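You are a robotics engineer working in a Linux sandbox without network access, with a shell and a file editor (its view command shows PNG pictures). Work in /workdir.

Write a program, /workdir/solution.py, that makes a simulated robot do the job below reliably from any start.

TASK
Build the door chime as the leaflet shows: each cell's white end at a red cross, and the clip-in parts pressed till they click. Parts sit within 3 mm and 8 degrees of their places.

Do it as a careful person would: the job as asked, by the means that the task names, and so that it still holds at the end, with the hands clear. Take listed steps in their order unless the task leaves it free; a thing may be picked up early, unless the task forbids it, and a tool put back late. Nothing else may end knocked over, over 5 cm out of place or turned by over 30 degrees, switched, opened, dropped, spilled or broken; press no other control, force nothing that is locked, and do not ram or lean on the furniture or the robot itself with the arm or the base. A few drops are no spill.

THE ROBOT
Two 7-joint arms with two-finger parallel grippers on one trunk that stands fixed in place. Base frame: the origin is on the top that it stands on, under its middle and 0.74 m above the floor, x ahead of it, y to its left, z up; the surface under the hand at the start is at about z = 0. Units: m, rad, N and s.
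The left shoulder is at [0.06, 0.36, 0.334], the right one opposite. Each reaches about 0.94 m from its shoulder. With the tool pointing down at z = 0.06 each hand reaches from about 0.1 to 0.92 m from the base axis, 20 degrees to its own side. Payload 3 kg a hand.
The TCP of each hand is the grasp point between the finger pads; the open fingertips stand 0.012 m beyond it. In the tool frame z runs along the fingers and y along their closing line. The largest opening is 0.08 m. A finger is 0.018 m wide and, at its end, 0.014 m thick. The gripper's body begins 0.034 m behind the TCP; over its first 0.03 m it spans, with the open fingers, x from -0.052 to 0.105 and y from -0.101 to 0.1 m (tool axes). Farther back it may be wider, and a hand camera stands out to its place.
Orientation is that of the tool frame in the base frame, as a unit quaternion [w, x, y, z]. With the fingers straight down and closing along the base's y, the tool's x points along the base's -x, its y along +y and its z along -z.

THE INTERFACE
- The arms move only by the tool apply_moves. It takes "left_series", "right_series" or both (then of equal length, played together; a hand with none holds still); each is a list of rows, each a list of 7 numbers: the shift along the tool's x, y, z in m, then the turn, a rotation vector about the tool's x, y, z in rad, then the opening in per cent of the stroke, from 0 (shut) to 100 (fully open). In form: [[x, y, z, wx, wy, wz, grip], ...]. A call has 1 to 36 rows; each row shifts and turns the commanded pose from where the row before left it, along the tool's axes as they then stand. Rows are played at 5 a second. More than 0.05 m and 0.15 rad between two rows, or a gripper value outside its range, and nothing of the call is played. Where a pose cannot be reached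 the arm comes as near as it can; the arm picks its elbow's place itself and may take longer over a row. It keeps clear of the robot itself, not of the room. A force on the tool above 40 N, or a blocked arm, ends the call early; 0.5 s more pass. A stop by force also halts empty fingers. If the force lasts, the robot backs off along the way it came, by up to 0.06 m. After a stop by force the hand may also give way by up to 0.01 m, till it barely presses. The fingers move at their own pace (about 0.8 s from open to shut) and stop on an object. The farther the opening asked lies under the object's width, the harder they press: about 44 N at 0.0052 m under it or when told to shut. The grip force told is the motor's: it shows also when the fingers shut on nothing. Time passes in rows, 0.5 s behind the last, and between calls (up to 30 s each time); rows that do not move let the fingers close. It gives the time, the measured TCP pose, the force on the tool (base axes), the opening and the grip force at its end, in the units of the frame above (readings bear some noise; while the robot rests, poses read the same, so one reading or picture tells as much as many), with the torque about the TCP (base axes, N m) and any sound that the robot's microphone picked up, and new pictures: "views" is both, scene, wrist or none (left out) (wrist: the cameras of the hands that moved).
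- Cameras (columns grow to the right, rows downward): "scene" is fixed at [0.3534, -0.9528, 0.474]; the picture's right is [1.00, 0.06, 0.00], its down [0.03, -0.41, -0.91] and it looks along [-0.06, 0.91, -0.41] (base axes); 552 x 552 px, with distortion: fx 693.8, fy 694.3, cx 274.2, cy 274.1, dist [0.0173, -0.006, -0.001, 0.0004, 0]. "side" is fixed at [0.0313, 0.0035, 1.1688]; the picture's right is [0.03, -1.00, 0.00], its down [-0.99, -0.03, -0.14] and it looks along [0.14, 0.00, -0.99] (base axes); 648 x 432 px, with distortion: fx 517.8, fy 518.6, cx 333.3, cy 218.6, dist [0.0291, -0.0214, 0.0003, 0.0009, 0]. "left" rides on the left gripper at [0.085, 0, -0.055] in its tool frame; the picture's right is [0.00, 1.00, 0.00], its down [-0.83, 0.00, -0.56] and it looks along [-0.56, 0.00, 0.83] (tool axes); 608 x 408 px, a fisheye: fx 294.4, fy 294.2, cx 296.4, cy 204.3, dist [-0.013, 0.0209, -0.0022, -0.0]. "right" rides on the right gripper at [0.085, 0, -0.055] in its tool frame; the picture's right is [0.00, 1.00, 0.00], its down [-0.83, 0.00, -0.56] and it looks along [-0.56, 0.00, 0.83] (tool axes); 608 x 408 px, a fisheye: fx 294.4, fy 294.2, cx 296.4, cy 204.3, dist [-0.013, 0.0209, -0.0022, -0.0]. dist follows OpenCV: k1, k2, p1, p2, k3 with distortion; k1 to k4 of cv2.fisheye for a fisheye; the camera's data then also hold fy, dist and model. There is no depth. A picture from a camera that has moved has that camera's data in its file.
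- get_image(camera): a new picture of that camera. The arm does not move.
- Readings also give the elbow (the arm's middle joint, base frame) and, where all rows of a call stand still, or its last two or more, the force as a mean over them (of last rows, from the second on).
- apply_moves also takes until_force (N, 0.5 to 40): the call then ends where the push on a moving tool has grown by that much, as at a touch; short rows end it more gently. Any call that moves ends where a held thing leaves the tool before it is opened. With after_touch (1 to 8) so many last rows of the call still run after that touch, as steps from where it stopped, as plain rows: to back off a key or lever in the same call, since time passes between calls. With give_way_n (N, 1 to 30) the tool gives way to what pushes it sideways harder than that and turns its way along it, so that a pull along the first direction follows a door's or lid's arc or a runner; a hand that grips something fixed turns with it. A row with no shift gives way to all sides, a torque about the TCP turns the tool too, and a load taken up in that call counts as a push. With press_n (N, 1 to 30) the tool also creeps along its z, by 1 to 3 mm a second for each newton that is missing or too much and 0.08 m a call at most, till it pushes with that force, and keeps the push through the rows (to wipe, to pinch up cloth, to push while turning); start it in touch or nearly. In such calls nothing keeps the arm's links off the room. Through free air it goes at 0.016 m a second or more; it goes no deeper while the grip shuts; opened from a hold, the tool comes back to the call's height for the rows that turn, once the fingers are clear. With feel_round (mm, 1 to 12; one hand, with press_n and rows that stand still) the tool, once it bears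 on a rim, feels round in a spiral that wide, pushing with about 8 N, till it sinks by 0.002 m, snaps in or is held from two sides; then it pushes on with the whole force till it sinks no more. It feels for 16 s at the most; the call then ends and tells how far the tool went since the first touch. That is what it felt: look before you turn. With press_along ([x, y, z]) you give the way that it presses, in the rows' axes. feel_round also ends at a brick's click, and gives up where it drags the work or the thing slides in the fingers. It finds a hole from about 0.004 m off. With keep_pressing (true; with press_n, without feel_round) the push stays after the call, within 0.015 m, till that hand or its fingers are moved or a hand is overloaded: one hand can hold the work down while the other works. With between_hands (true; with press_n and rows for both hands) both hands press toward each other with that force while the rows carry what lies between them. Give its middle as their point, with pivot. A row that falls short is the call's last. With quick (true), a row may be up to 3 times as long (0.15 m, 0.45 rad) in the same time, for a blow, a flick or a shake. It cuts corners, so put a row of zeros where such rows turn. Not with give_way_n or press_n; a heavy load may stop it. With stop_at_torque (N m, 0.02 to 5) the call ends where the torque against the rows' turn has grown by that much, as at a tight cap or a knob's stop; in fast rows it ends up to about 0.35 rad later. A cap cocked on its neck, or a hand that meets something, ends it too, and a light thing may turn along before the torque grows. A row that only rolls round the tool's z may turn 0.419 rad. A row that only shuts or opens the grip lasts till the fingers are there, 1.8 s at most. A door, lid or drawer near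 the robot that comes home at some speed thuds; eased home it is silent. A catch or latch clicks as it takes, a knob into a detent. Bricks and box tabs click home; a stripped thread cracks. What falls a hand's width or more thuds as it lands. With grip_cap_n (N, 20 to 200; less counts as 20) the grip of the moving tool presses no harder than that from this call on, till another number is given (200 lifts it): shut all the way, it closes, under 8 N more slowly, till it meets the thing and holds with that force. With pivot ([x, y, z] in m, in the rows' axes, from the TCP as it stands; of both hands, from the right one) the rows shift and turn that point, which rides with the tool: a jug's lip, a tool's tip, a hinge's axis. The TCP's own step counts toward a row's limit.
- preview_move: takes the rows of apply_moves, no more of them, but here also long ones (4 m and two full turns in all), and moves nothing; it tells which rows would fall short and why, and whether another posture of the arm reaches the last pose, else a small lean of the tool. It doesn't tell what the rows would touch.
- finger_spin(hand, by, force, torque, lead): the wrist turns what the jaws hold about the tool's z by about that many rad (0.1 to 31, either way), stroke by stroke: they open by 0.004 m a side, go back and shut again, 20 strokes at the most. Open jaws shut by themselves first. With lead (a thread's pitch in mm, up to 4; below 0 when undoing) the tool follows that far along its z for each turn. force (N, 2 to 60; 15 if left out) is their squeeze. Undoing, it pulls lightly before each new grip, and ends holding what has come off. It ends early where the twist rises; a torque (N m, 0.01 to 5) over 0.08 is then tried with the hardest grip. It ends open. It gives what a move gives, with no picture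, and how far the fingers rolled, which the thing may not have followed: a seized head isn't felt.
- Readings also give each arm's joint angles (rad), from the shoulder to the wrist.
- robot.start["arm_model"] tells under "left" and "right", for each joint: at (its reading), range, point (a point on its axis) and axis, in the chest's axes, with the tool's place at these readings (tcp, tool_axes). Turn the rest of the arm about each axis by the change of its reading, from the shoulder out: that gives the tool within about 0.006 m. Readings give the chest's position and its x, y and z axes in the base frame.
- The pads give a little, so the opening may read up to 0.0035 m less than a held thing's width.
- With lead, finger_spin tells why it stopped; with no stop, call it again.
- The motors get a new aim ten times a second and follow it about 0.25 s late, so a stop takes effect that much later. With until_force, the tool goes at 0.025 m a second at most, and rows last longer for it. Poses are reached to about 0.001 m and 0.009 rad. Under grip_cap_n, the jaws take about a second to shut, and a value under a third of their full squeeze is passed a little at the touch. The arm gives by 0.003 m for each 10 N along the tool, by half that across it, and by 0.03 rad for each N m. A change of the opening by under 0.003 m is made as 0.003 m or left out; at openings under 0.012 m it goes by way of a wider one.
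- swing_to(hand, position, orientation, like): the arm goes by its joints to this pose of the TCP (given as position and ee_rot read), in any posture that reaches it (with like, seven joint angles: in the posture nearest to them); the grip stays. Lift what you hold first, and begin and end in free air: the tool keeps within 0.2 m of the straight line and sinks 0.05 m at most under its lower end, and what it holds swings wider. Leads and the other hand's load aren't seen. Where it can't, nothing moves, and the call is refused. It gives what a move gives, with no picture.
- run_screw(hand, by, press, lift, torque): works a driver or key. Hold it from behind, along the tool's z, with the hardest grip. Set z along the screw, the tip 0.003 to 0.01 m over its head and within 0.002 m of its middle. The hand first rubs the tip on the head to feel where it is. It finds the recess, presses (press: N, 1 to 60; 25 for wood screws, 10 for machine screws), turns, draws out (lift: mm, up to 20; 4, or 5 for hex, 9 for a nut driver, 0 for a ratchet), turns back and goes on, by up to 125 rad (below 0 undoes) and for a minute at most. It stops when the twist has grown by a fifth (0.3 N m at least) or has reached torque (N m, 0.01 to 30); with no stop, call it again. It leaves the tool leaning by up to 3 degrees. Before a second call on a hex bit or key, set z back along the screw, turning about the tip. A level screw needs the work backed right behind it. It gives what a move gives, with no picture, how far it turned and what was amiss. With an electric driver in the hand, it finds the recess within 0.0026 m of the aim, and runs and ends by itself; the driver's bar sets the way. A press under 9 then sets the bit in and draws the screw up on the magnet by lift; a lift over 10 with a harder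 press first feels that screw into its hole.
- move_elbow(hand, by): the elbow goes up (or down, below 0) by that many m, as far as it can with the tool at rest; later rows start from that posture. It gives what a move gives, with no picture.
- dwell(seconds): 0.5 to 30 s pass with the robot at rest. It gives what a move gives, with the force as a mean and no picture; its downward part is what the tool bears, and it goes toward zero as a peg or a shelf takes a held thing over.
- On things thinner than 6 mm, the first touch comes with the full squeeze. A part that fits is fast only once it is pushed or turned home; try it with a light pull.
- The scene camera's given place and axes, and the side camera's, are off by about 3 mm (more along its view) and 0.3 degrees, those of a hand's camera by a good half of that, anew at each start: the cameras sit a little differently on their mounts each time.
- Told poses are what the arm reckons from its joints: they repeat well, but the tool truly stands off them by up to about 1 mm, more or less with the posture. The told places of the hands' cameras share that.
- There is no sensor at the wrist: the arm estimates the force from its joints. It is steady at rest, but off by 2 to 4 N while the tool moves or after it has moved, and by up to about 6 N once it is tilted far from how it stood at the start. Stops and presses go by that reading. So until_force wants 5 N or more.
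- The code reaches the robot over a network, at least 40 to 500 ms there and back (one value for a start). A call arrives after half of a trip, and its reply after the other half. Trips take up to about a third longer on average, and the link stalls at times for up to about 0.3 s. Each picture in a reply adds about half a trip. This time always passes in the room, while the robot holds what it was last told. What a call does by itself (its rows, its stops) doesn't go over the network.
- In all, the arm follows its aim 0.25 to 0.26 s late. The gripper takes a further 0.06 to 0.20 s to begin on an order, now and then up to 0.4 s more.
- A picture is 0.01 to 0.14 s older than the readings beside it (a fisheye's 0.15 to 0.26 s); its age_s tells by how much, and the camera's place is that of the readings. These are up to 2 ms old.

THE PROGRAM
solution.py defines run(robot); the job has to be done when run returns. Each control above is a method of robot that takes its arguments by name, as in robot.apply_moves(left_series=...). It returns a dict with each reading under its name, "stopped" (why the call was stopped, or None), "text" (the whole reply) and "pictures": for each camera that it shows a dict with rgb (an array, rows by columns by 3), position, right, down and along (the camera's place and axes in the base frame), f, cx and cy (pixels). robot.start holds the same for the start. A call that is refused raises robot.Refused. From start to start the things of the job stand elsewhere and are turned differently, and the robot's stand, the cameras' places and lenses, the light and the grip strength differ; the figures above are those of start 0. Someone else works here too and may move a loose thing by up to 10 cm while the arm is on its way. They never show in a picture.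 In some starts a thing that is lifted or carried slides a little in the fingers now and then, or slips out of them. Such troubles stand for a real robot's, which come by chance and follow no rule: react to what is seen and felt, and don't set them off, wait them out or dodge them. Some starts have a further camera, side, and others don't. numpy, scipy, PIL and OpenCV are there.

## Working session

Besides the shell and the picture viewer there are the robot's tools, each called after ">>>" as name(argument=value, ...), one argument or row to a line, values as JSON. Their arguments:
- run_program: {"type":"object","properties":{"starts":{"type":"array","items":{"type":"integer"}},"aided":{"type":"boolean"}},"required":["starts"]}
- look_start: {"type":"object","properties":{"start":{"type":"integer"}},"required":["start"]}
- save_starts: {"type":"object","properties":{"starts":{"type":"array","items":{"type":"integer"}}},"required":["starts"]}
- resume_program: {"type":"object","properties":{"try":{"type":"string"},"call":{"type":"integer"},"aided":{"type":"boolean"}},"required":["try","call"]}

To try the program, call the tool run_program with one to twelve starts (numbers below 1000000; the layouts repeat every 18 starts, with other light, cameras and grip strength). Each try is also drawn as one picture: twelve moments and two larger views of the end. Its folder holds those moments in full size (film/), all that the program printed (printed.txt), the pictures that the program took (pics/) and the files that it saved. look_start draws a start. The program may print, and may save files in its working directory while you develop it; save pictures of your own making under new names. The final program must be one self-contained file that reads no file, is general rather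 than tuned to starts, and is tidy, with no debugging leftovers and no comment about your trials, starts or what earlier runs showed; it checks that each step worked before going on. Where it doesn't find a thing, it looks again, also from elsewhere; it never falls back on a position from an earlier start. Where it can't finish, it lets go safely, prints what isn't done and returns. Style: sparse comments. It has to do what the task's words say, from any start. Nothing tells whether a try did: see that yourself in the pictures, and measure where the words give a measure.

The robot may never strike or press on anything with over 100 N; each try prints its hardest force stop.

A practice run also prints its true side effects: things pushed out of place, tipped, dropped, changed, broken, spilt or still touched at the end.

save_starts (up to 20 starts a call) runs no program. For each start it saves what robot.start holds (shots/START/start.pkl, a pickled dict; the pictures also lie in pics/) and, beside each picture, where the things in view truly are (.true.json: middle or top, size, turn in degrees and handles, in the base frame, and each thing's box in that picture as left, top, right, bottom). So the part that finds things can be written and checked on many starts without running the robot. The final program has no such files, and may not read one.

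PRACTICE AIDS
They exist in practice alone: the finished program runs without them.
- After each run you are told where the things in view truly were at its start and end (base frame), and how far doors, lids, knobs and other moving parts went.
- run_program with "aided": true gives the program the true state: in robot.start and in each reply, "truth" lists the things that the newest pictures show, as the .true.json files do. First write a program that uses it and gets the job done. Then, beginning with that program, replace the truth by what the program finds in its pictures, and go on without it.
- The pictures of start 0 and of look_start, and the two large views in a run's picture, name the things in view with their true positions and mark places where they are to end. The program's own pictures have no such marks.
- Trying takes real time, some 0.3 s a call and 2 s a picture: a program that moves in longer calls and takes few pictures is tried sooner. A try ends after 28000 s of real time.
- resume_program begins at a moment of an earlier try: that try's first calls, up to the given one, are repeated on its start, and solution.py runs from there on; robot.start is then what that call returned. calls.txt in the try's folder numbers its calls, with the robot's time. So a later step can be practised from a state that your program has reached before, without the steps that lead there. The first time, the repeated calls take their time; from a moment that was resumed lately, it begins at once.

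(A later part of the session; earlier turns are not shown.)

View /workdir/v/a.png

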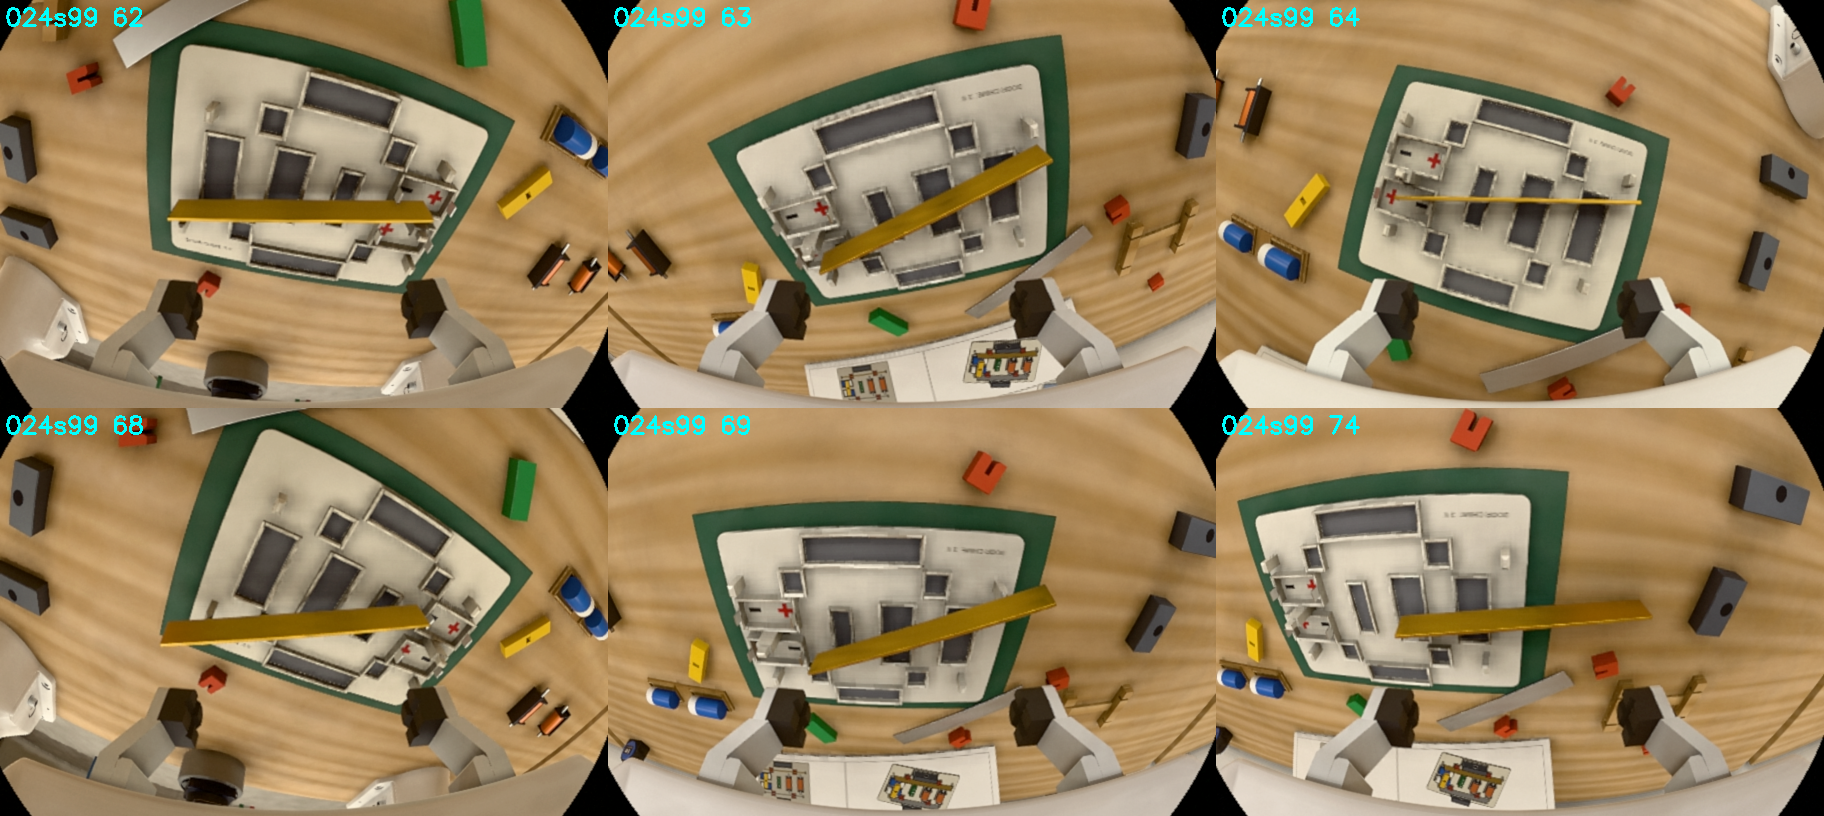

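```bash
cd /workdir; export OMP_NUM_THREADS=1; time python bc.py n; python - <<'E'
from ed import sub
sub('c_view.py','''    def expected(self, scene):
        """The paint that the scene would show at each pixel."""
        height, width = self.image.shape[:2]
        pixels = np.stack(np.meshgrid(np.arange(1, width, 4) + 0.5, np.arange(1, height, 4) + 0.5), -1)
        paints = self.render(self.rays(pixels.reshape(-1, 2)), scene)[1].reshape(pixels.shape[:2]) * self.covers(pixels)
        return cv2.resize(paints.astype(np.uint8), (width, height), interpolation=cv2.INTER_NEAREST)
''','''    def expected(self, scene):
        """The paint and the colour that the scene would show at each pixel."""
        height, width = self.image.shape[:2]
        pixels = np.stack(np.meshgrid(np.arange(1, width, 4) + 0.5, np.arange(1, height, 4) + 0.5), -1)
        _, paints, colours = self.render(self.rays(pixels.reshape(-1, 2)), scene)
        images = np.uint8(paints.reshape(pixels.shape[:2]) * self.covers(pixels)), colours.reshape(*pixels.shape[:2], 3)
        return [cv2.resize(image, (width, height), interpolation=cv2.INTER_NEAREST) for image in images]

    def surprise(self, scene):
        """How far each pixel's colour is from all that the scene would show there or close by."""
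        seen, expected = tone(self.image), tone(self.expected(scene)[1])
        return np.min([np.linalg.norm(seen - np.roll(expected, shift, (0, 1)), axis=-1) for shift in itertools.product((-2, 2), repeat=2)], 0)
''')
sub('c_xchart.py','view.expected(list(scene)), pixels','view.expected(list(scene))[0], pixels')
sub('h_bench.py','expected = view.expected(self.scene())','expected, _ = view.expected(self.scene())')
sub('c_xchart.py','''    return find_line([view], [sheen], kind''','''    return find_line([view], [np.minimum(sheen, 1.5 * view.surprise(scene))], kind''')
E
(python bc.py > /tmp/bc_gate.txt 2>&1 &)
```

```text
36 false alarms [('t90', 'v008', 0, 0.58, 0.42, [-15.0, -91.0]), ('t94', 'v008', 0, 0.64, 0.7, [41.0, -84.0]), ('t54', 'v089', 0, 0.54, 0.0, [11.0, 107.0]), ('t55', 'v097', 0, 0.51, 0.0, [-29.0, -92.0]), ('t57', 'v080', 0, 0.51, 0.0, [108.0, 32.0]), ('t61', 'v084', 0, 0.51, 0.0, [110.0, 30.0]), ('t62', 'v073', 0, 0.51, 0.0, [-17.0, -108.0]), ('t65', 'v092', 0, 0.63, 0.0, [-12.0, -91.0]), ('t66', 'v073', 0, 0.53, 0.0, [-13.0, -106.0]), ('t68', 'v075', 0, 0.55, 0.0, [57.0, -101.0]), ('t70', 'v082', 0, 0.55, 0.0, [-6.0, -106.0]), ('t71', 'v090', 0, 0.52, 0.0, [17.0, -106.0])]
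real	1m19.033s
user	2m15.561s
sys	0m1.357s
```

```bash
sleep 330; cat /tmp/bc_gate.txt; cat /workdir/fk.sh; sed -n 1,30p /workdir/fake.py
```

```text
#!/bin/bash
# fk.sh OUT "args1" "args2" ... : runs the stand-in, two at a time
out=$1; shift; cd /workdir; printf '%s\n' "$@" | xargs -P ${J:-2} -I{} sh -c 'python -u fake.py {} 2>&1 | sed "s/^/[{}] /"' > $out
"""Offline stand-in for the robot: python fake.py START [faults] ; logs in /tmp/fk/START*/log.txt"""
import os,sys,pickle,time,glob
os.environ['OMP_NUM_THREADS']='1'
import numpy as np, cv2
cv2.setNumThreads(1)
from truth import things
W='/workdir'
def load():
    code=''.join(open(f).read() for f in sorted(glob.glob(W+'/src/*.py')))+open(W+'/exp/log.py').read()+(open(W+'/'+os.environ['EXTRA']).read() if os.environ.get('EXTRA') else '')
    open('S.py','w').write(code); sys.path.insert(0,os.getcwd()); sys.dont_write_bytecode=True
    import S
    for k in S.KIT: k.shape.bevel=0.0
    return S
def world(S,s):
    T=things(s)
    KN={'bar mount':S.MOUNT,'striker coil':S.COIL,'terminal block':S.TERMINAL,'chime cell':S.CELL,'cell strap':S.STRAP,'short resonator':S.SHORT_RESONATOR,'long resonator':S.LONG_RESONATOR,'long tone bar':S.LONG_BAR,'short tone bar':S.SHORT_BAR}
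    OFF={S.MOUNT:180,S.COIL:0,S.TERMINAL:0,S.SHORT_RESONATOR:270,S.LONG_RESONATOR:270}
    bar=[t for t in T if t['name']=='long tone bar'][0]['centre']
    pl=[t for t in T if 'back plate' in t['name']] or [dict(centre=[bar[0]-.105,bar[1]-.285,0],yaw=-90)]
    plate=S.frame(np.r_[pl[0]['centre'][:2],S.PLATE_TOP],S.yawed(pl[0]['yaw']*S.DEG))
    t=[t for t in T if 'leaflet' in t['name']][0]; R=S.yawed(t['yaw']*S.DEG); leaflet=S.frame(np.r_[t['centre'][:2],0]-R@[0,.0965,0],R)
    parts=[]
    for t in T:
        if t['name'] in KN:
            k=KN[t['name']]; c=np.array(t['centre']); floor=S.TRAY_FLOOR if k is S.CELL else S.RACK_FLOOR if k in S.BARS else 0
            yaw=(t['yaw']+(90 if k is S.CELL else 0))*S.DEG
            if k in OFF:
                q=k.resting(k.rests[0],0,c); yaw=(t['yaw']+OFF[k])*S.DEG-np.arctan2(q[1,2],q[0,2])
            p=S.Part(k,k.resting(S.EZ if k in S.BARS else k.rests[0],yaw,c,floor)); p.state='loose'; parts.append(p)
    return plate,leaflet,parts
```

```bash
sleep 20; while pgrep -f bc.py >/dev/null; do sleep 5; done; cat /tmp/bc_gate.txt
```

```text
pairs 92 good 69 none 13
100 v018 v019 short spot 0.97 meas 0.94 [-0.4  2.  -0.9 -0.  13.9] [398. 230.  20.] 104
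100 v023 v022 short spot 0.94 meas 0.00 None [450. 520.   2.] 90
100 v030 v032 short spot 0.90 meas 0.65 [-30.4 -30.4 -22.    0.5  40.7] [315.  31.  24.] 4
100 v052 v051 short spot 0.91 meas 0.00 None [ 430. -582.    2.] 90
101 v023 v022 short spot 0.92 meas 0.00 None [550. 420.   2.] 90
101 v026 v027 short spot 0.70 meas 0.67 [21.  -0.6 -2.6  0.6  6. ] [485. -90.  10.] 84
t90 v037 v038 short spot 0.80 meas 0.86 [-0.3 -1.4  3.9 -0.6 18.5] [382. 128.  13.] 156
t90 v042 v041 short spot 0.99 meas 0.92 [  0.4  -1.2 -47.4  -0.5   0.3] [471. 500.  61.] 180
t90 v053 v054 short spot 1.00 meas 0.85 [-0.9 -1.1  3.   0.4 20.1] [356. 222.  24.] 27
t91 v025 v026 short spot 0.34 meas 0.00 None [431. 275.  13.] 91
t91 v140 v141 long  spot 1.00 meas 0.94 [-0.5  1.7 -4.1  0.4  0.9] [326. 309.  25.] 0
t92 v028 v029 short spot 0.84 meas 0.83 [ 0.1 -0.5  0.7  0.3 13. ] [405. -46.   6.] 103
t92 v038 v039 short spot 0.64 meas 0.67 [-17.7  -0.2  -2.1  -0.   -0. ] [410. -39.   9.] 90
t92 v059 v060 long  spot 0.96 meas 0.00 None [306. -20.  23.] 6
t93 v041 v042 short spot 0.74 meas 0.00 None [387.  66.  26.] 0
t94 v018 v019 short spot 0.83 meas 0.62 [ 1.6 -1.3  3.4  1.   3.5] [409. 120.  22.] 6
t95 v035 v036 short spot 0.43 meas 0.00 None [404. 280.  14.] 92
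t96 v018 v019 short spot 0.48 meas 0.00 None [355.  82.  14.] 92
t97 v044 v043 short spot 0.94 meas 0.00 None [491. 440.   2.] 90
t97 v050 v051 short spot 0.55 meas 0.00 None [396. -53.  15.] 90
t99 v062 v063 long  spot 1.00 meas 0.00 None [339. -15.  27.] 2
t99 v068 v069 long  spot 0.99 meas 0.00 None [325.  12.  33.] 6
t99 v074 v075 long  spot 0.96 meas 0.00 None [341.  92.  22.] 5
36 false alarms [('t90', 'v008', 0, 0.58, 0.42, [-15.0, -91.0]), ('t92', 'v008', 0, 0.51, 0.39, [22.0, -93.0]), ('t92', 'v008', 1, 0.59, 0.0, [7.0, -96.0]), ('t94', 'v008', 0, 0.72, 0.69, [41.0, -84.0]), ('t94', 'v008', 1, 0.67, 0.0, [23.0, -84.0]), ('t54', 'v089', 0, 0.54, 0.0, [11.0, 107.0]), ('t55', 'v097', 0, 0.52, 0.0, [110.0, 28.0]), ('t56', 'v091', 0, 0.58, 0.0, [-31.0, -45.0]), ('t57', 'v080', 0, 0.51, 0.0, [-31.0, -45.0]), ('t59', 'v115', 0, 0.55, 0.56, [-35.0, -45.0]), ('t61', 'v084', 0, 0.55, 0.0, [-28.0, -45.0]), ('t62', 'v073', 0, 0.57, 0.0, [-33.0, -45.0]), ('t65', 'v092', 0, 0.63, 0.0, [-12.0, -91.0]), ('t66', 'v073', 0, 0.51, 0.0, [112.0, 30.0]), ('t68', 'v075', 0, 0.55, 0.0, [-30.0, -45.0]), ('t71', 'v090', 0, 0.53, 0.0, [-36.0, -44.0])]
```

```bash
cd /workdir; cp src_bak10/c_xchart.py src_bak10/c_view.py src/; sed -i 's/expected, _ = view.expected/expected = view.expected/' src/h_bench.py; diff -r src src_bak10; export OMP_NUM_THREADS=1; NOSAVE=1 ./fk.sh /tmp/o1.txt "3 b 1" "7 b 2" "12 d 3" "5 - 0"; cut -c1-200 /tmp/o1.txt
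```

```text
diff -r src/f_move.py src_bak10/f_move.py
7,8d6
< # The right arm's postures when it is out of the way, and when it holds a bar out to the other arm.
< PARKING, OFFERING = (-0.9, -0.45, 0, -2.2, 0, 1.75, 0), (0.71, -0.28, 0.08, -2.65, 1.48, 2.55, -0.44)
137c135
<         self.parking, self.offering = np.array([PARKING, OFFERING]) * np.resize((self.chain.signs[0], 1), 7)
---
>         self.parking = np.array([0.9 if side == "left" else -0.9, -0.45, 0, -2.2, 0, 1.75, 0])
diff -r src/h_bench.py src_bak10/h_bench.py
54,55c54
<     blocks = [((x - 0.009, -0.027, -RACK_FLOOR), (x + 0.009, 0.027, 0.009)) for x in (0.05, -0.05)]
<     return Boxes.around(blocks + [((-0.05, -0.027, -RACK_FLOOR), (0.05, 0.027, 0))], part.pose)
---
>     return Boxes.around([((x - 0.009, -0.027, -RACK_FLOOR), (x + 0.009, 0.027, 0.009)) for x in (0.05, -0.05)], part.pose)
diff -r src/j_work.py src_bak10/j_work.py
232c232
<         if gap(arm.pose, goal)[0] > (4 if to_table else 2.5) * MM:
---
>         if gap(arm.pose, goal)[0] > 2.5 * MM:
234,235c234,235
<         arm.opening, look = 0.0, exactly and part.kind not in BARS
<         reply = arm.play([arm.pose], look)
---
>         arm.opening = 0.0
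>         view = arm.glide([arm.pose], look=exactly and part.kind not in BARS)
238c238
<         if reply["stopped"] or not grip.least < arm.width < widest:
---
>         if not grip.least < arm.width < widest:
245,246c245,246
<         if look:
<             self.check_hold(part, arm.view(reply), 2 * MM)
---
>         if view:
>             self.check_hold(part, view, 2 * MM)
287,288c287
<         self.park(taker)
<         giver.swing_clear(self.room(giver), [giver.offering])
---
>         self.go(giver, frame((0.36, 0, 0.28), rot(-side * 50 * DEG * EX) @ DOWN))
[7 b 2] the long tone bar did not come along; trying again
[7 b 2] the short tone bar did not come along; trying again
[7 b 2] The door chime is built.
[7 b 2] RESULT 7 b 2 seated 14 clock 1125 real 123 {'again': 2, 'COLLISION': 1, 'FALL': 2, '[v': 122}
[12 d 3] the right arm stopped: the held thing left the tool; trying again
[12 d 3] the fingers did not get the coil; trying again
[12 d 3] the fingers did not get the coil; trying again
[12 d 3] the fingers did not get the coil; trying again
[12 d 3] no way for the left arm; trying again
[12 d 3] the fingers did not get the coil; trying again
[12 d 3] the fingers did not get the coil; trying again
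[12 d 3] the fingers did not get the coil; trying again
[12 d 3] the fingers did not get the coil; trying again
[12 d 3] the fingers did not get the coil; trying again
[12 d 3] the fingers did not get the coil; trying again
[12 d 3] the fingers did not get the coil; trying again
[12 d 3] the fingers did not get the coil; trying again
[12 d 3] the fingers did not get the coil; trying again
[12 d 3] the fingers did not get the coil; trying again
[12 d 3] the fingers did not get the coil; trying again
[12 d 3] the fingers did not get the coil; trying again
[12 d 3] the fingers did not get the coil; trying again
[12 d 3] the fingers did not get the coil; trying again
[12 d 3] the fingers did not get the coil; trying again
[12 d 3] Stopped, as the fingers did not get the coil. Not fitted: coil, terminal block, cell, cell, strap, long resonator, short resonator, bar mount, bar mount, bar mount, bar mount, long tone bar, 
[12 d 3] RESULT 12 d 3 seated 1 clock 682 real 63 {'no way': 3, 'refused': 12, 'again': 20, 'FALL': 1, '[v': 88}
[3 b 1] the long tone bar did not come along; trying again
[3 b 1] the short tone bar did not come along; trying again
[3 b 1] no way to bring the short tone bar to its place; trying again
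[3 b 1] the short tone bar is not where it was; trying again
[3 b 1] the short tone bar is not where it was; trying again
[3 b 1] the short tone bar is not where it was; trying again
[3 b 1] the short tone bar is not where it was; trying again
[3 b 1] The door chime is built.
[3 b 1] RESULT 3 b 1 seated 14 clock 1379 real 231 {'no way': 1, 'preview': 3, 'again': 7, 'FALL': 2, '[v': 173}
[5 - 0] The door chime is built.
[5 - 0] RESULT 5 - 0 seated 14 clock 1144 real 131 {'[v': 118}
```

```bash
cd /workdir; grep -v "\. swing" /tmp/fk/12d3/log.txt | awk '$1>=90 && $1<=330' | cut -c1-200 | head -70; sed -n 30,140p fake.py
```

```text
 101.5   [v014] right real 29 cpu 28
 101.5 inspect coil <coil (1 0 0) 0.983 0.388 0.694 False>
 101.5 move coil right (590.0 -340.8 12.0 mm) (1 0 0) -> (430.0 -580.0 0.0 mm) (0 0 1) False False
 105.4   [v015] right real 30 cpu 30
 105.4 locate [-0.3 -0.0 0.0 mm | -0.0 -0.0 0.2 deg] 1
 108.7 at part [-0.0 0.0 -0.0 mm | -0.0 -0.0 -0.0 deg]
 108.7       FAKE grasp coil pad 0.49
 110.3 width -0.000745
 111.7       FAKE FALL coil 0.0298
 115.3    stop: the held thing left the tool | heard: thud | F [0.0, 0.0, 0.0] z 78.4 w 0.0
 115.3     ! travel raised the right arm stopped: the held thing left the tool
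 115.3 PRINT the right arm stopped: the held thing left the tool; trying again
 119.5   [v016] right real 30 cpu 30
 121.6   [v017] right real 31 cpu 30
 121.6 inspect coil <coil (-0 -0 -1) 1 0.41 1 False>
 121.6 move coil right (483.1 -487.9 16.3 mm) (-0 -0 -1) -> (415.9 -588.1 12.0 mm) (-1 -0 -0) False False
 125.3   [v018] right real 31 cpu 31
 125.3 locate [-0.1 -0.2 0.0 mm | 0.0 -0.0 0.5 deg] 0.995
 128.5 at part [-0.0 0.0 -0.0 mm | -0.0 0.0 0.0 deg]
 128.5       FAKE grasp coil pad 0.62
 130.1 width -0.00854
 132.3 PRINT the fingers did not get the coil; trying again
 137.4   [v019] right real 32 cpu 31
 139.3   [v020] right real 32 cpu 32
 139.3 inspect coil <coil (-0 -0 -1) 1 0.404 1 False>
 139.3 move coil right (482.9 -488.3 16.3 mm) (-0 -0 -1) -> (430.0 -563.8 12.0 mm) (-1 -0 -0) False False
 144.8   [v021] right real 33 cpu 32
 144.8 locate [0.5 0.4 0.0 mm | -0.0 0.0 -0.1 deg] 1
 147.8 at part [0.0 0.0 -0.0 mm | -0.0 0.0 0.0 deg]
 147.8       FAKE grasp coil pad 0.66
 149.4 width -0.00975
 151.6 PRINT the fingers did not get the coil; trying again
 156.0   [v022] right real 33 cpu 33
 157.9   [v023] right real 33 cpu 33
 157.9 inspect coil <coil (-0 -0 -1) 0.993 0.407 1 False>
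 157.9 move coil right (483.5 -487.8 16.3 mm) (-0 -0 -1) -> (430.0 -563.8 12.0 mm) (-1 -0 -0) False False
 163.4   [v024] right real 34 cpu 34
 163.4 locate [-0.5 -0.1 0.0 mm | -0.0 -0.0 0.0 deg] 0.995
 166.7 at part [0.0 -0.0 -0.0 mm | -0.0 -0.0 -0.0 deg]
 166.7       FAKE grasp coil pad 0.31
 168.3 width -0.00971
 170.5 PRINT the fingers did not get the coil; trying again
 175.7   [v025] right real 34 cpu 34
 177.8   [v026] right real 35 cpu 34
 177.8 inspect coil <coil (1 0 0) 1 0.384 1 False>
 177.8 move coil left (388.8 -397.1 12.0 mm) (1 0 0) -> (350.0 400.0 0.0 mm) (0 0 1) False False
 196.7    refused left [-0.49, 0.21, -0.33, -1.74, 0.84, 2.26, -0.82] [-1.11, 0.89, -0.17, -1.28, 0.9, 2.43, -1.39] meets itself
 198.4    refused left [-0.8, 0.55, -0.25, -1.51, 0.87, 2.35, -1.11] [-1.11, 0.89, -0.17, -1.28, 0.9, 2.43, -1.39] meets itself
 199.8    refused left [-0.95, 0.72, -0.21, -1.4, 0.88, 2.39, -1.25] [-1.11, 0.89, -0.17, -1.28, 0.9, 2.43, -1.39] meets itself
 201.4    refused left [-0.94, 0.65, -0.24, -1.36, 0.83, 2.31, -1.17] [-1.11, 0.89, -0.17, -1.28, 0.9, 2.43, -1.39] meets itself
 201.4    refused left [-0.94, 0.65, -0.24, -1.36, 0.83, 2.31, -1.17] [-1.11, 0.89, -0.17, -1.28, 0.9, 2.43, -1.39] meets itself
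 202.8    refused left [-1.02, 0.77, -0.2, -1.32, 0.86, 2.37, -1.28] [-1.11, 0.89, -0.17, -1.28, 0.9, 2.43, -1.39] meets itself
 207.2    refused left [-0.8, 0.71, -0.19, -1.07, 0.46, 1.98, -0.68] [-1.25, 0.88, 0.05, -1.3, 0.7, 2.5, -1.32] meets itself
 208.8    refused left [-1.02, 0.79, -0.07, -1.19, 0.58, 2.24, -1.0] [-1.25, 0.88, 0.05, -1.3, 0.7, 2.5, -1.32] meets itself
 210.2    refused left [-1.14, 0.83, -0.01, -1.25, 0.64, 2.37, -1.16] [-1.25, 0.88, 0.05, -1.3, 0.7, 2.5, -1.32] meets itself
 217.0    refused left [-0.45, 1.1, -0.96, -1.36, 1.17, 2.01, -1.54] [-0.63, 1.17, -1.02, -1.25, 1.64, 2.03, -1.51] meets itself
 218.6    refused left [-0.54, 1.14, -0.99, -1.31, 1.4, 2.02, -1.53] [-0.63, 1.17, -1.02, -1.25, 1.64, 2.03, -1.51] meets itself
 219.9    refused left [-0.59, 1.16, -1.01, -1.28, 1.52, 2.02, -1.52] [-0.63, 1.17, -1.02, -1.25, 1.64, 2.03, -1.51] meets itself
 219.9     ! swing_clear raised no way for the left arm
 219.9     noway goals 4 [-0.59, 1.16, -1.01, -1.28, 1.52, 2.02, -1.52] (390.7 -367.6 153.4 mm)
 219.9     ! travel raised no way for the left arm
 219.9 PRINT no way for the left arm; trying again
 231.1   [v027] right real 37 cpu 37
 231.1 move coil right (388.8 -397.1 12.0 mm) (1 0 0) -> (404.1 -631.9 12.0 mm) (1 0 0) False False
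 233.6   [v028] right real 38 cpu 37
 233.6 locate [0.4 0.3 0.0 mm | -0.0 0.0 0.1 deg] 1
 236.7 at part [-0.0 0.0 -0.0 mm | -0.0 -0.0 -0.0 deg]
 236.7       FAKE grasp coil pad 0.45
 238.3 width -0.000616
 243.1   [v029] right real 38 cpu 38
    return plate,leaflet,parts
class Fake:
    class Refused(Exception): pass
    def __init__(r,S,s,faults,seed):
        r.S=S; r.rng=np.random.default_rng(seed); r.faults=faults
        r.start=pickle.load(open(f'{W}/shots/{s}/start.pkl','rb')); r.st={k:v for k,v in r.start.items() if k not in('pictures','truth')}
        r.c={k:S.Chain(k,r.start['arm_model'][k]) for k in ('left','right')}
        r.q={k:r.c[k].angles(r.start[k+'_joint angles']) for k in r.c}
        r.w={k:.08 for k in r.c}; r.held={k:None for k in r.c}
        r.mount={k:S.nudged(S.CAMERA,r.rng.normal(0,[.0015]*3+[.0025]*3)) for k in r.c}
        r.plate,r.leaflet,r.parts=world(S,s)
        missing=S.KIT-__import__('collections').Counter(p.kind for p in r.parts)
        r.fixed=[]
        for p in r.parts:
            base=p.pose@S.frame()
            if p.kind is S.CELL: r.fixed.append((S.Shape([S.block((-43,43),(-18,18),(-4,0),'wood')]+[S.block((-43,43),(14*k,18*k),(0,6),'wood') for k in(1,-1)]),base))
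            if p.kind in S.BARS: r.fixed.append((S.Shape([S.block((x-8,x+8),(-25,25),(-6,0),'wood') for x in(50,-50)]+[S.block((x-8,x+8),(2*k,25*k),(0,9),'wood') for x in(50,-50) for k in(1,-1)]),base))
        r.fixed.append((S.Shape([S.block((-35,35),(-17,17),(0,60),'yellow')]),S.frame(r.plate[:3,3]*[1,1,0]+[.375,-.58,0])))
        r.fixed.append((S.Shape([S.Prism([(0,0),(193,0),(145,265)],0,S.about(210),'white')]),r.leaflet))
        for k in missing.elements():
            p=S.Part(k,k.resting(k.rests[0],r.rng.uniform(0,6),r.free_spot(r.plate[:3,3],.5))); p.state='loose'; r.parts.append(p)
        r.snap={k:r.rng.uniform(8,28) for k in S.KIT}
        P=r.start['pictures']['right']; r.cam={k:P[k] for k in('f','fy','cx','cy','dist')}
        v=r.mkview('right'); v.tool=np.eye(4); v.mount=np.eye(4)
        r.local=v.rays(np.stack(np.meshgrid(np.arange(608.),np.arange(408.)),-1)).astype(np.float32)
        r.cpu=time.process_time(); r.said=set(); r.rows=0
    def free_spot(r,near,radius,without=None):
        S=r.S; boxes=S.TRUNK+S.leaflet_boxes(r.leaflet)+S.bulk_box(S.PLATE,r.plate)
        for sh,po in r.fixed+[(p.kind.shape,p.pose) for p in r.parts if p is not without]: boxes=boxes+S.bulk_box(sh,po)
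        for _ in range(300):
            c=np.r_[near[:2]+r.rng.uniform(-radius,radius,2),.01]
            if np.linalg.norm(c[:2]-near[:2])<radius and c[0]>.09 and boxes.distances(c[None]).min()>(without.kind.shape.radius+.01 if without else .06): return c
    def log(r,*a): r.S.note('      FAKE',*a)
    def tool(r,k): return r.c[k].links(r.q[k])[7]
    def mkview(r,k):
        S=r.S; v=S.View.__new__(S.View); v.focal=np.array([r.cam['f'],r.cam['fy']]); v.centre=np.array([r.cam['cx'],r.cam['cy']]); v.dist=np.array(r.cam['dist'],float)
        v.tool=r.tool(k); v.mount=r.mount[k]; return v
    def picture(r,k):
        S=r.S; v=r.mkview(k); P=v.pose; o=P[:3,3]; rays=r.local@P[:3,:3].T.astype(np.float32)
        depth=o[2]/np.maximum(-rays[...,2],1e-6); hit=o+rays*depth[...,None]
        im=S.SHADES[S.WOOD,0]*(1+.05*np.sin(hit[...,1:2]*200))
        off=(hit[...,0]>r.plate[0,3]+.47)|(np.abs(hit[...,1]-r.plate[1,3])>.71)|(hit[...,0]<-.2); im[off]=(150,150,140); depth=depth+.007
        hb=S.hand_boxes(r.w[k]); hand=S.Shape([S.block(*[(1e3*(c-h*.98),1e3*(c+h*.98)) for c,h in zip(C,H)],'black') for C,H in zip(hb.centres[4:],hb.halves[4:])]+[S.block((-25,25),(-100,100),(-60,-34),'white')])
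        for sh,po in [(S.PLATE,r.plate),(hand,v.tool)]+r.fixed+[(p.kind.shape,p.pose) for p in r.parts]:
            oo=S.apply(S.inverse(po),o)
            for pr in sh.prisms:
                e=pr.edges; pts=S.apply(po,(e[:,:1]+(e[:,1:]-e[:,:1])*np.linspace(0,1,7)[:,None]).reshape(-1,3))
                if ((pts-o)@P[:3,2]).max()<0: continue
                px=v.project(pts); lo=np.maximum(px.min(0)-4,0).astype(int); hi=np.minimum(px.max(0)+5,(608,408)).astype(int)
                if (hi<=lo).any(): continue
                sl=np.s_[lo[1]:hi[1],lo[0]:hi[0]]
                N=pr.planes[:,:3]@po[:3,:3].T; slope=rays[sl]@N.T.astype(np.float32)+1e-9; reach=(pr.planes[:,3]-pr.planes[:,:3]@oo).astype(np.float32)/slope
                ent=np.where(slope<0,reach,-np.inf); enter=ent.max(-1); leave=np.where(slope>0,reach,np.inf).min(-1)
                m=(enter<leave)&(enter>0)&(enter<depth[sl]); f=ent.argmax(-1)[m]
                col=S.shaded(np.full(len(N),S.PAINTS.index(pr.paint)),N[:,2])*(1+.12*N[:,:1]+.06*N[:,1:2])
                if po is r.leaflet: col[:]=(190,185,175)
                depth[sl][m]=enter[m]; im[sl][m]=col[f]
        im=cv2.GaussianBlur(im.astype(np.float32),(0,0),.7)+r.rng.normal(0,2,im.shape)
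        T=S.shifted(v.tool@S.CAMERA,[.001,0,.001])
        return dict(r.cam,rgb=im.clip(0,255).astype(np.uint8),position=T[:3,3],right=T[:3,0],down=T[:3,1],along=T[:3,2])
    def begin(r):
        r.st['clock']+=min(time.process_time()-r.cpu,30); r.st['stopped']=None; r.st['heard']=None; r.st['pictures']={}
    def rep(r,k):
        T=r.tool(k); r.st[k+'_position']=T[:3,3]; r.st[k+'_ee_rot']=np.roll(r.S.Rotation.from_matrix(T[:3,:3]).as_quat(),1); r.st[k+'_joint angles']=r.c[k].readings(r.q[k]); r.st[k+'_width']=r.w[k]
        r.cpu=time.process_time(); return dict(r.st)
    def seat_near(r,p,pose,side=.0018):
        S=r.S
        if p.kind in S.BARS and pose[2,2]<0: pose=pose@S.frame(2*p.kind.centre,S.rot(np.pi*S.EX))
        for kind,seat in S.STEPS:
            if kind is p.kind:
                for tw in kind.twins:
                    goal=r.plate@seat@tw; d=pose[:3,3]-goal[:3,3]
                    turn=S.turn_between(kind,pose,goal) if kind is S.CELL else S.gap(pose,goal)[1]
                    if np.abs(d@goal[:3,:2]).max()<side and -.02<d[2]<.014 and turn<.2: return goal,d[2]
        return None,None
    def obstacles(r,without=()):
        S=r.S; L=[('plate',S.PLATE,r.plate)]+[('fixed',*f) for f in r.fixed[:-1]]+[(p.kind.name,p.kind.shape,p.pose) for p in r.parts if p not in without]
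        return [(n,S.Boxes.around(sh.bounds,po),sh,po) for n,sh,po in L]+[('leaflet',S.leaflet_boxes(r.leaflet),None,None)]
    def touching(r,k,T,obst):
        S=r.S; p=r.held[k]; boxes=S.hand_boxes(round(r.w[k],4)).carried(T[None])
        if p:
            goal,h=r.seat_near(p,T@p.in_hand)
            if goal is None: boxes=boxes+S.Boxes.around(p.kind.shape.bounds,T@p.in_hand,-.0004)
        if boxes.lowest().min()<-.0002: return 'table'
        for n,b,sh,po in obst:
            if sh is not None and np.linalg.norm(S.apply(po,sh.middle)-T[:3,3])>sh.radius+.17: continue
            if boxes.gaps(b).min()<-.0004: return n
    def grip(r,k,aim):
        S=r.S; T=r.tool(k); p=r.held[k]
        if p:
            if aim>r.w[k]+.002: r.release(k); r.w[k]=aim
            return
        if aim<r.w[k]-1e-4:
            for p in r.parts:
                L=S.inverse(T)@p.pose; c=S.apply(L,p.kind.centre); ax=max(S.AXES,key=lambda a:(L[:3,:3]@a)[1]); width=2*p.kind.body@np.abs(ax)
                if np.linalg.norm(c)>.1 or aim>width or abs(c[1])>r.w[k]/2 or width>r.w[k]+.001: continue
                sq=S.Rotation.align_vectors([S.EY],[L[:3,:3]@ax])[0].as_matrix()@L[:3,:3]; L=S.frame(c*[1,0,1]-sq@p.kind.centre,sq)
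                inside=np.all(np.abs(S.apply(S.inverse(L),S.PAD)-p.kind.centre)<p.kind.body,1).mean()
                if inside>.08:
                    r.held[k]=p; p.in_hand=L; p.state='held'; r.w[k]=width-r.rng.uniform(.0005,.002); r.log('grasp',p.kind.name,'pad %.2f'%inside); return
        r.w[k]=aim
    def release(r,k,dropped=False):
        S=r.S; p,r.held[k]=r.held[k],None
        if p in r.held.values(): return
        goal,h=r.seat_near(p,p.pose,.004 if p.kind in S.BARS else .0018)
        if p.state=='seated': p.pose=goal; return
        if goal is not None and not dropped:
            clip=p.kind.clips; p.pose=S.shifted(goal,.0025*clip*S.EZ); p.state='perched' if clip else 'seated'; r.log('released in seat',p.kind.name,p.state); return
        low=S.Boxes.around(p.kind.shape.bounds,p.pose).lowest().min(); up=S.up_axis(p.pose); c=p.centre
        along=S.EX if abs(up[0])<.5 else S.EY; a=p.pose[:3,:3]@along; yaw=np.arctan2(a[1],a[0])
        if low>.012 and p.kind in S.BARS and not hasattr(p,'fell2') and r.rng.random()<.7:
```

```bash
cd /workdir; grep -v "\. swing\|\[v" /tmp/fk/12d3/log.txt | awk '$1>=236 && $1<=420' | cut -c1-170 | head -50; grep -v "\. swing\|\[v" /tmp/fk/3b1/log.txt | grep -B8 -A30 "no way to bring" | cut -c1-170 | head -70
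```

```text
 236.7 at part [-0.0 0.0 -0.0 mm | -0.0 -0.0 -0.0 deg]
 236.7       FAKE grasp coil pad 0.45
 238.3 width -0.000616
 246.1 put [0.0 0.0 0.0 mm | -0.0 -0.0 0.0 deg]
 248.3 move coil right (390.0 -640.0 12.0 mm) (1 0 0) -> (390.0 -640.0 0.0 mm) (0 0 1) False False
 250.5 locate [-0.0 0.3 0.0 mm | -0.0 -0.0 0.2 deg] 1
 253.5 at part [-0.0 0.0 -0.0 mm | -0.0 -0.0 -0.0 deg]
 253.5       FAKE grasp coil pad 0.49
 255.1 width -0.00158
 264.9 put [0.0 -0.0 -0.0 mm | 0.0 0.0 0.0 deg]
 267.1 move coil right (390.0 -640.0 16.2 mm) (0 0 1) -> (344.7 -0.9 7.0 mm) (0 0 1) True False
 270.7 locate [0.3 -0.2 0.0 mm | 0.0 0.0 0.2 deg] 0.943
 273.9 at part [-0.0 -0.0 -0.0 mm | 0.0 0.0 0.0 deg]
 273.9       FAKE grasp coil pad 1.00
 275.9 width -0.00171
 275.9 hold [0.0 0.5 -0.0 mm | 0.0 0.0 -0.1 deg] 0.971
 284.2 hold [0.0 0.0 -0.0 mm | -0.0 -0.0 -0.0 deg] 0.971
 284.2 plate [0.1 -0.3 -0.4 mm | 0.0 -0.0 -0.0 deg] 0.991
 288.2    stop: force | heard: None | F [0.0, 0.0, 0.0] z 33.5 w 22.3
 288.2 push 15 [0.0 -0.0 2.5 mm | 0.0 0.0 -0.0 deg] False
 288.2       FAKE released in seat coil perched
 291.8 plate [0.0 0.0 -0.4 mm | 0.0 -0.0 0.0 deg] 0.952
 291.8       FAKE touch coil
 295.5    stop: force | heard: None | F [0.0, 0.0, 0.0] z 52.8 w 0.0
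 295.5 push 15 [-0.0 0.0 2.1 mm | 0.0 0.0 -0.0 deg] False
 295.5       FAKE pressed coil
 295.5       FAKE touch coil
 296.7    stop: force | heard: snap | F [0.0, 0.0, 0.0] z 50.4 w 0.0
 296.7 push 26 [0.0 0.0 -0.2 mm | 0.0 0.0 -0.0 deg] True
 301.2 inspect coil <coil (-0 -0 -1) 1 0.398 1 False>
 301.2 move coil right (483.2 -488.2 16.3 mm) (-0 -0 -1) -> (435.9 -568.1 12.0 mm) (-1 -0 -0) False False
 304.0 locate [-0.3 0.2 0.0 mm | 0.0 -0.0 0.0 deg] 1
 307.2 at part [-0.0 0.0 -0.0 mm | -0.0 -0.0 0.0 deg]
 307.2       FAKE grasp coil pad 0.62
 308.8 width -0.00905
 311.0 PRINT the fingers did not get the coil; trying again
 318.0 inspect coil <coil (-0 -0 -1) 1 0.398 1 False>
 318.0 move coil right (482.9 -488.2 16.3 mm) (-0 -0 -1) -> (435.9 -568.1 12.0 mm) (-1 -0 -0) False False
 323.6 locate [0.5 0.4 0.0 mm | 0.0 0.0 -0.1 deg] 1
 326.8 at part [0.0 -0.0 -0.0 mm | 0.0 -0.0 0.0 deg]
 326.8       FAKE grasp coil pad 0.65
 328.4 width -0.00869
 330.6 PRINT the fingers did not get the coil; trying again
 337.0 inspect coil <coil (-0 -0 -1) 0.993 0.406 1 False>
 337.0 move coil right (483.6 -487.7 16.3 mm) (-0 -0 -1) -> (450.0 -543.8 12.0 mm) (-1 -0 -0) False False
 342.5 locate [-0.5 -0.1 0.0 mm | 0.0 -0.0 0.1 deg] 1
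 345.6 at part [0.0 -0.0 -0.0 mm | 0.0 0.0 0.0 deg]
 345.6       FAKE grasp coil pad 0.31
 347.2 width -0.00997
 349.4 PRINT the fingers did not get the coil; trying again
1035.2 spot 0.397 (421.2 -6.6 20.0 mm) 90
1050.8 spot 0 (515.5 -789.5 20.0 mm) 0
1055.5 spot 0.485 (270.4 -18.2 20.0 mm) 82
1058.2 spot 0.633 (268.1 -13.7 20.0 mm) 94
1060.9 bar 0.606 (363.4 -86.7 20.0 mm) 4
1065.0 bar 0.631 (309.4 64.8 20.0 mm) 90
1065.0    measured 0.762 <(295.5 4.6 32.5 mm) -0.188 0.323>
1065.0 bar pose (295.5 4.6 32.5 mm) 89.2 -0.188 0.323
1065.0 PRINT no way to bring the short tone bar to its place; trying again
1072.6 bar 0.462 (258.9 58.2 20.0 mm) 84
1078.5 bar 0.462 (258.9 58.2 20.0 mm) 84
1078.5    measured 0 False
1083.9 bar 0.956 (270.9 1.2 20.0 mm) 90
1083.9    measured 0 <(277.4 99.8 12.3 mm) -0.115 0.886>
1093.2 bar 0.956 (270.9 1.2 20.0 mm) 90
1093.2    measured 0 <(277.1 104.4 13.9 mm) 0.125 0.876>
1093.2 PRINT the short tone bar is not where it was; trying again
1106.7 spot 0.977 (271.5 -1.4 20.0 mm) 90
1112.5 bar 0.543 (331.5 -87.8 20.0 mm) 2
1116.5 bar 0.768 (269.1 8.5 20.0 mm) 94
1116.5    measured 0 <(270.3 -10.5 15.9 mm) 0.798 0.486>
1122.5 bar 0.768 (269.1 8.5 20.0 mm) 94
1122.5    measured 0 <(271.8 71.1 19.7 mm) -0.515 0.765>
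1131.9 bar 0.768 (269.1 8.5 20.0 mm) 94
1131.9    measured 0 <(272.9 89.0 20.4 mm) -0.692 0.769>
1131.9 PRINT the short tone bar is not where it was; trying again
1139.8 spot 0.458 (268.5 -1.6 20.0 mm) 94
1143.2 spot 0.525 (268.1 36.4 20.0 mm) 86
1146.0 spot 0.521 (266.3 44.1 20.0 mm) 86
1148.8 spot 0.417 (267.4 36.3 20.0 mm) 86
1151.7 spot 0.476 (381.1 -82.0 20.0 mm) 6
1156.0 spot 0 (515.5 -789.5 20.0 mm) 0
1160.5 spot 0.418 (267.6 38.7 20.0 mm) 86
1163.2 spot 0.565 (267.2 41.4 20.0 mm) 86
1166.4 bar 0.615 (367.8 -88.7 20.0 mm) 2
1169.8 bar 0.615 (367.8 -88.7 20.0 mm) 2
1169.8    measured 0 <(336.4 -87.9 21.6 mm) -0.426 0.777>
1177.7 bar 0.615 (367.8 -88.7 20.0 mm) 2
1177.7    measured 0 False
```

```bash
cd /workdir; python - <<'E'
s=open('fake.py').read()
s=s.replace("""                if np.linalg.norm(c)>.1 or aim>width""","""                if p.kind.foot and abs(ax[1])>.5 and np.all(np.abs(S.apply(S.inverse(L),S.PAD)-p.kind.foot.centre)<p.kind.foot.body,1).any(): width=.06
                if np.linalg.norm(c)>.1 or aim>width""")
open('fake.py','w').write(s)
E
./build.sh exp/log.py; export OMP_NUM_THREADS=1; (J=1 NOSAVE=1 nohup ./fk.sh /tmp/o2.txt "12 d 3" "0 d 1" "1 dm 2" "2 ds 3" "4 dp 4" "6 dms 5" "8 d 6" "9 dm 7" "10 ds 8" "11 d 9" "13 dm 10" "14 d 11" "15 ds 12" "16 d 13" "17 dmp 14" > /dev/null 2>&1 &)
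```

```text
2390 solution.py
```

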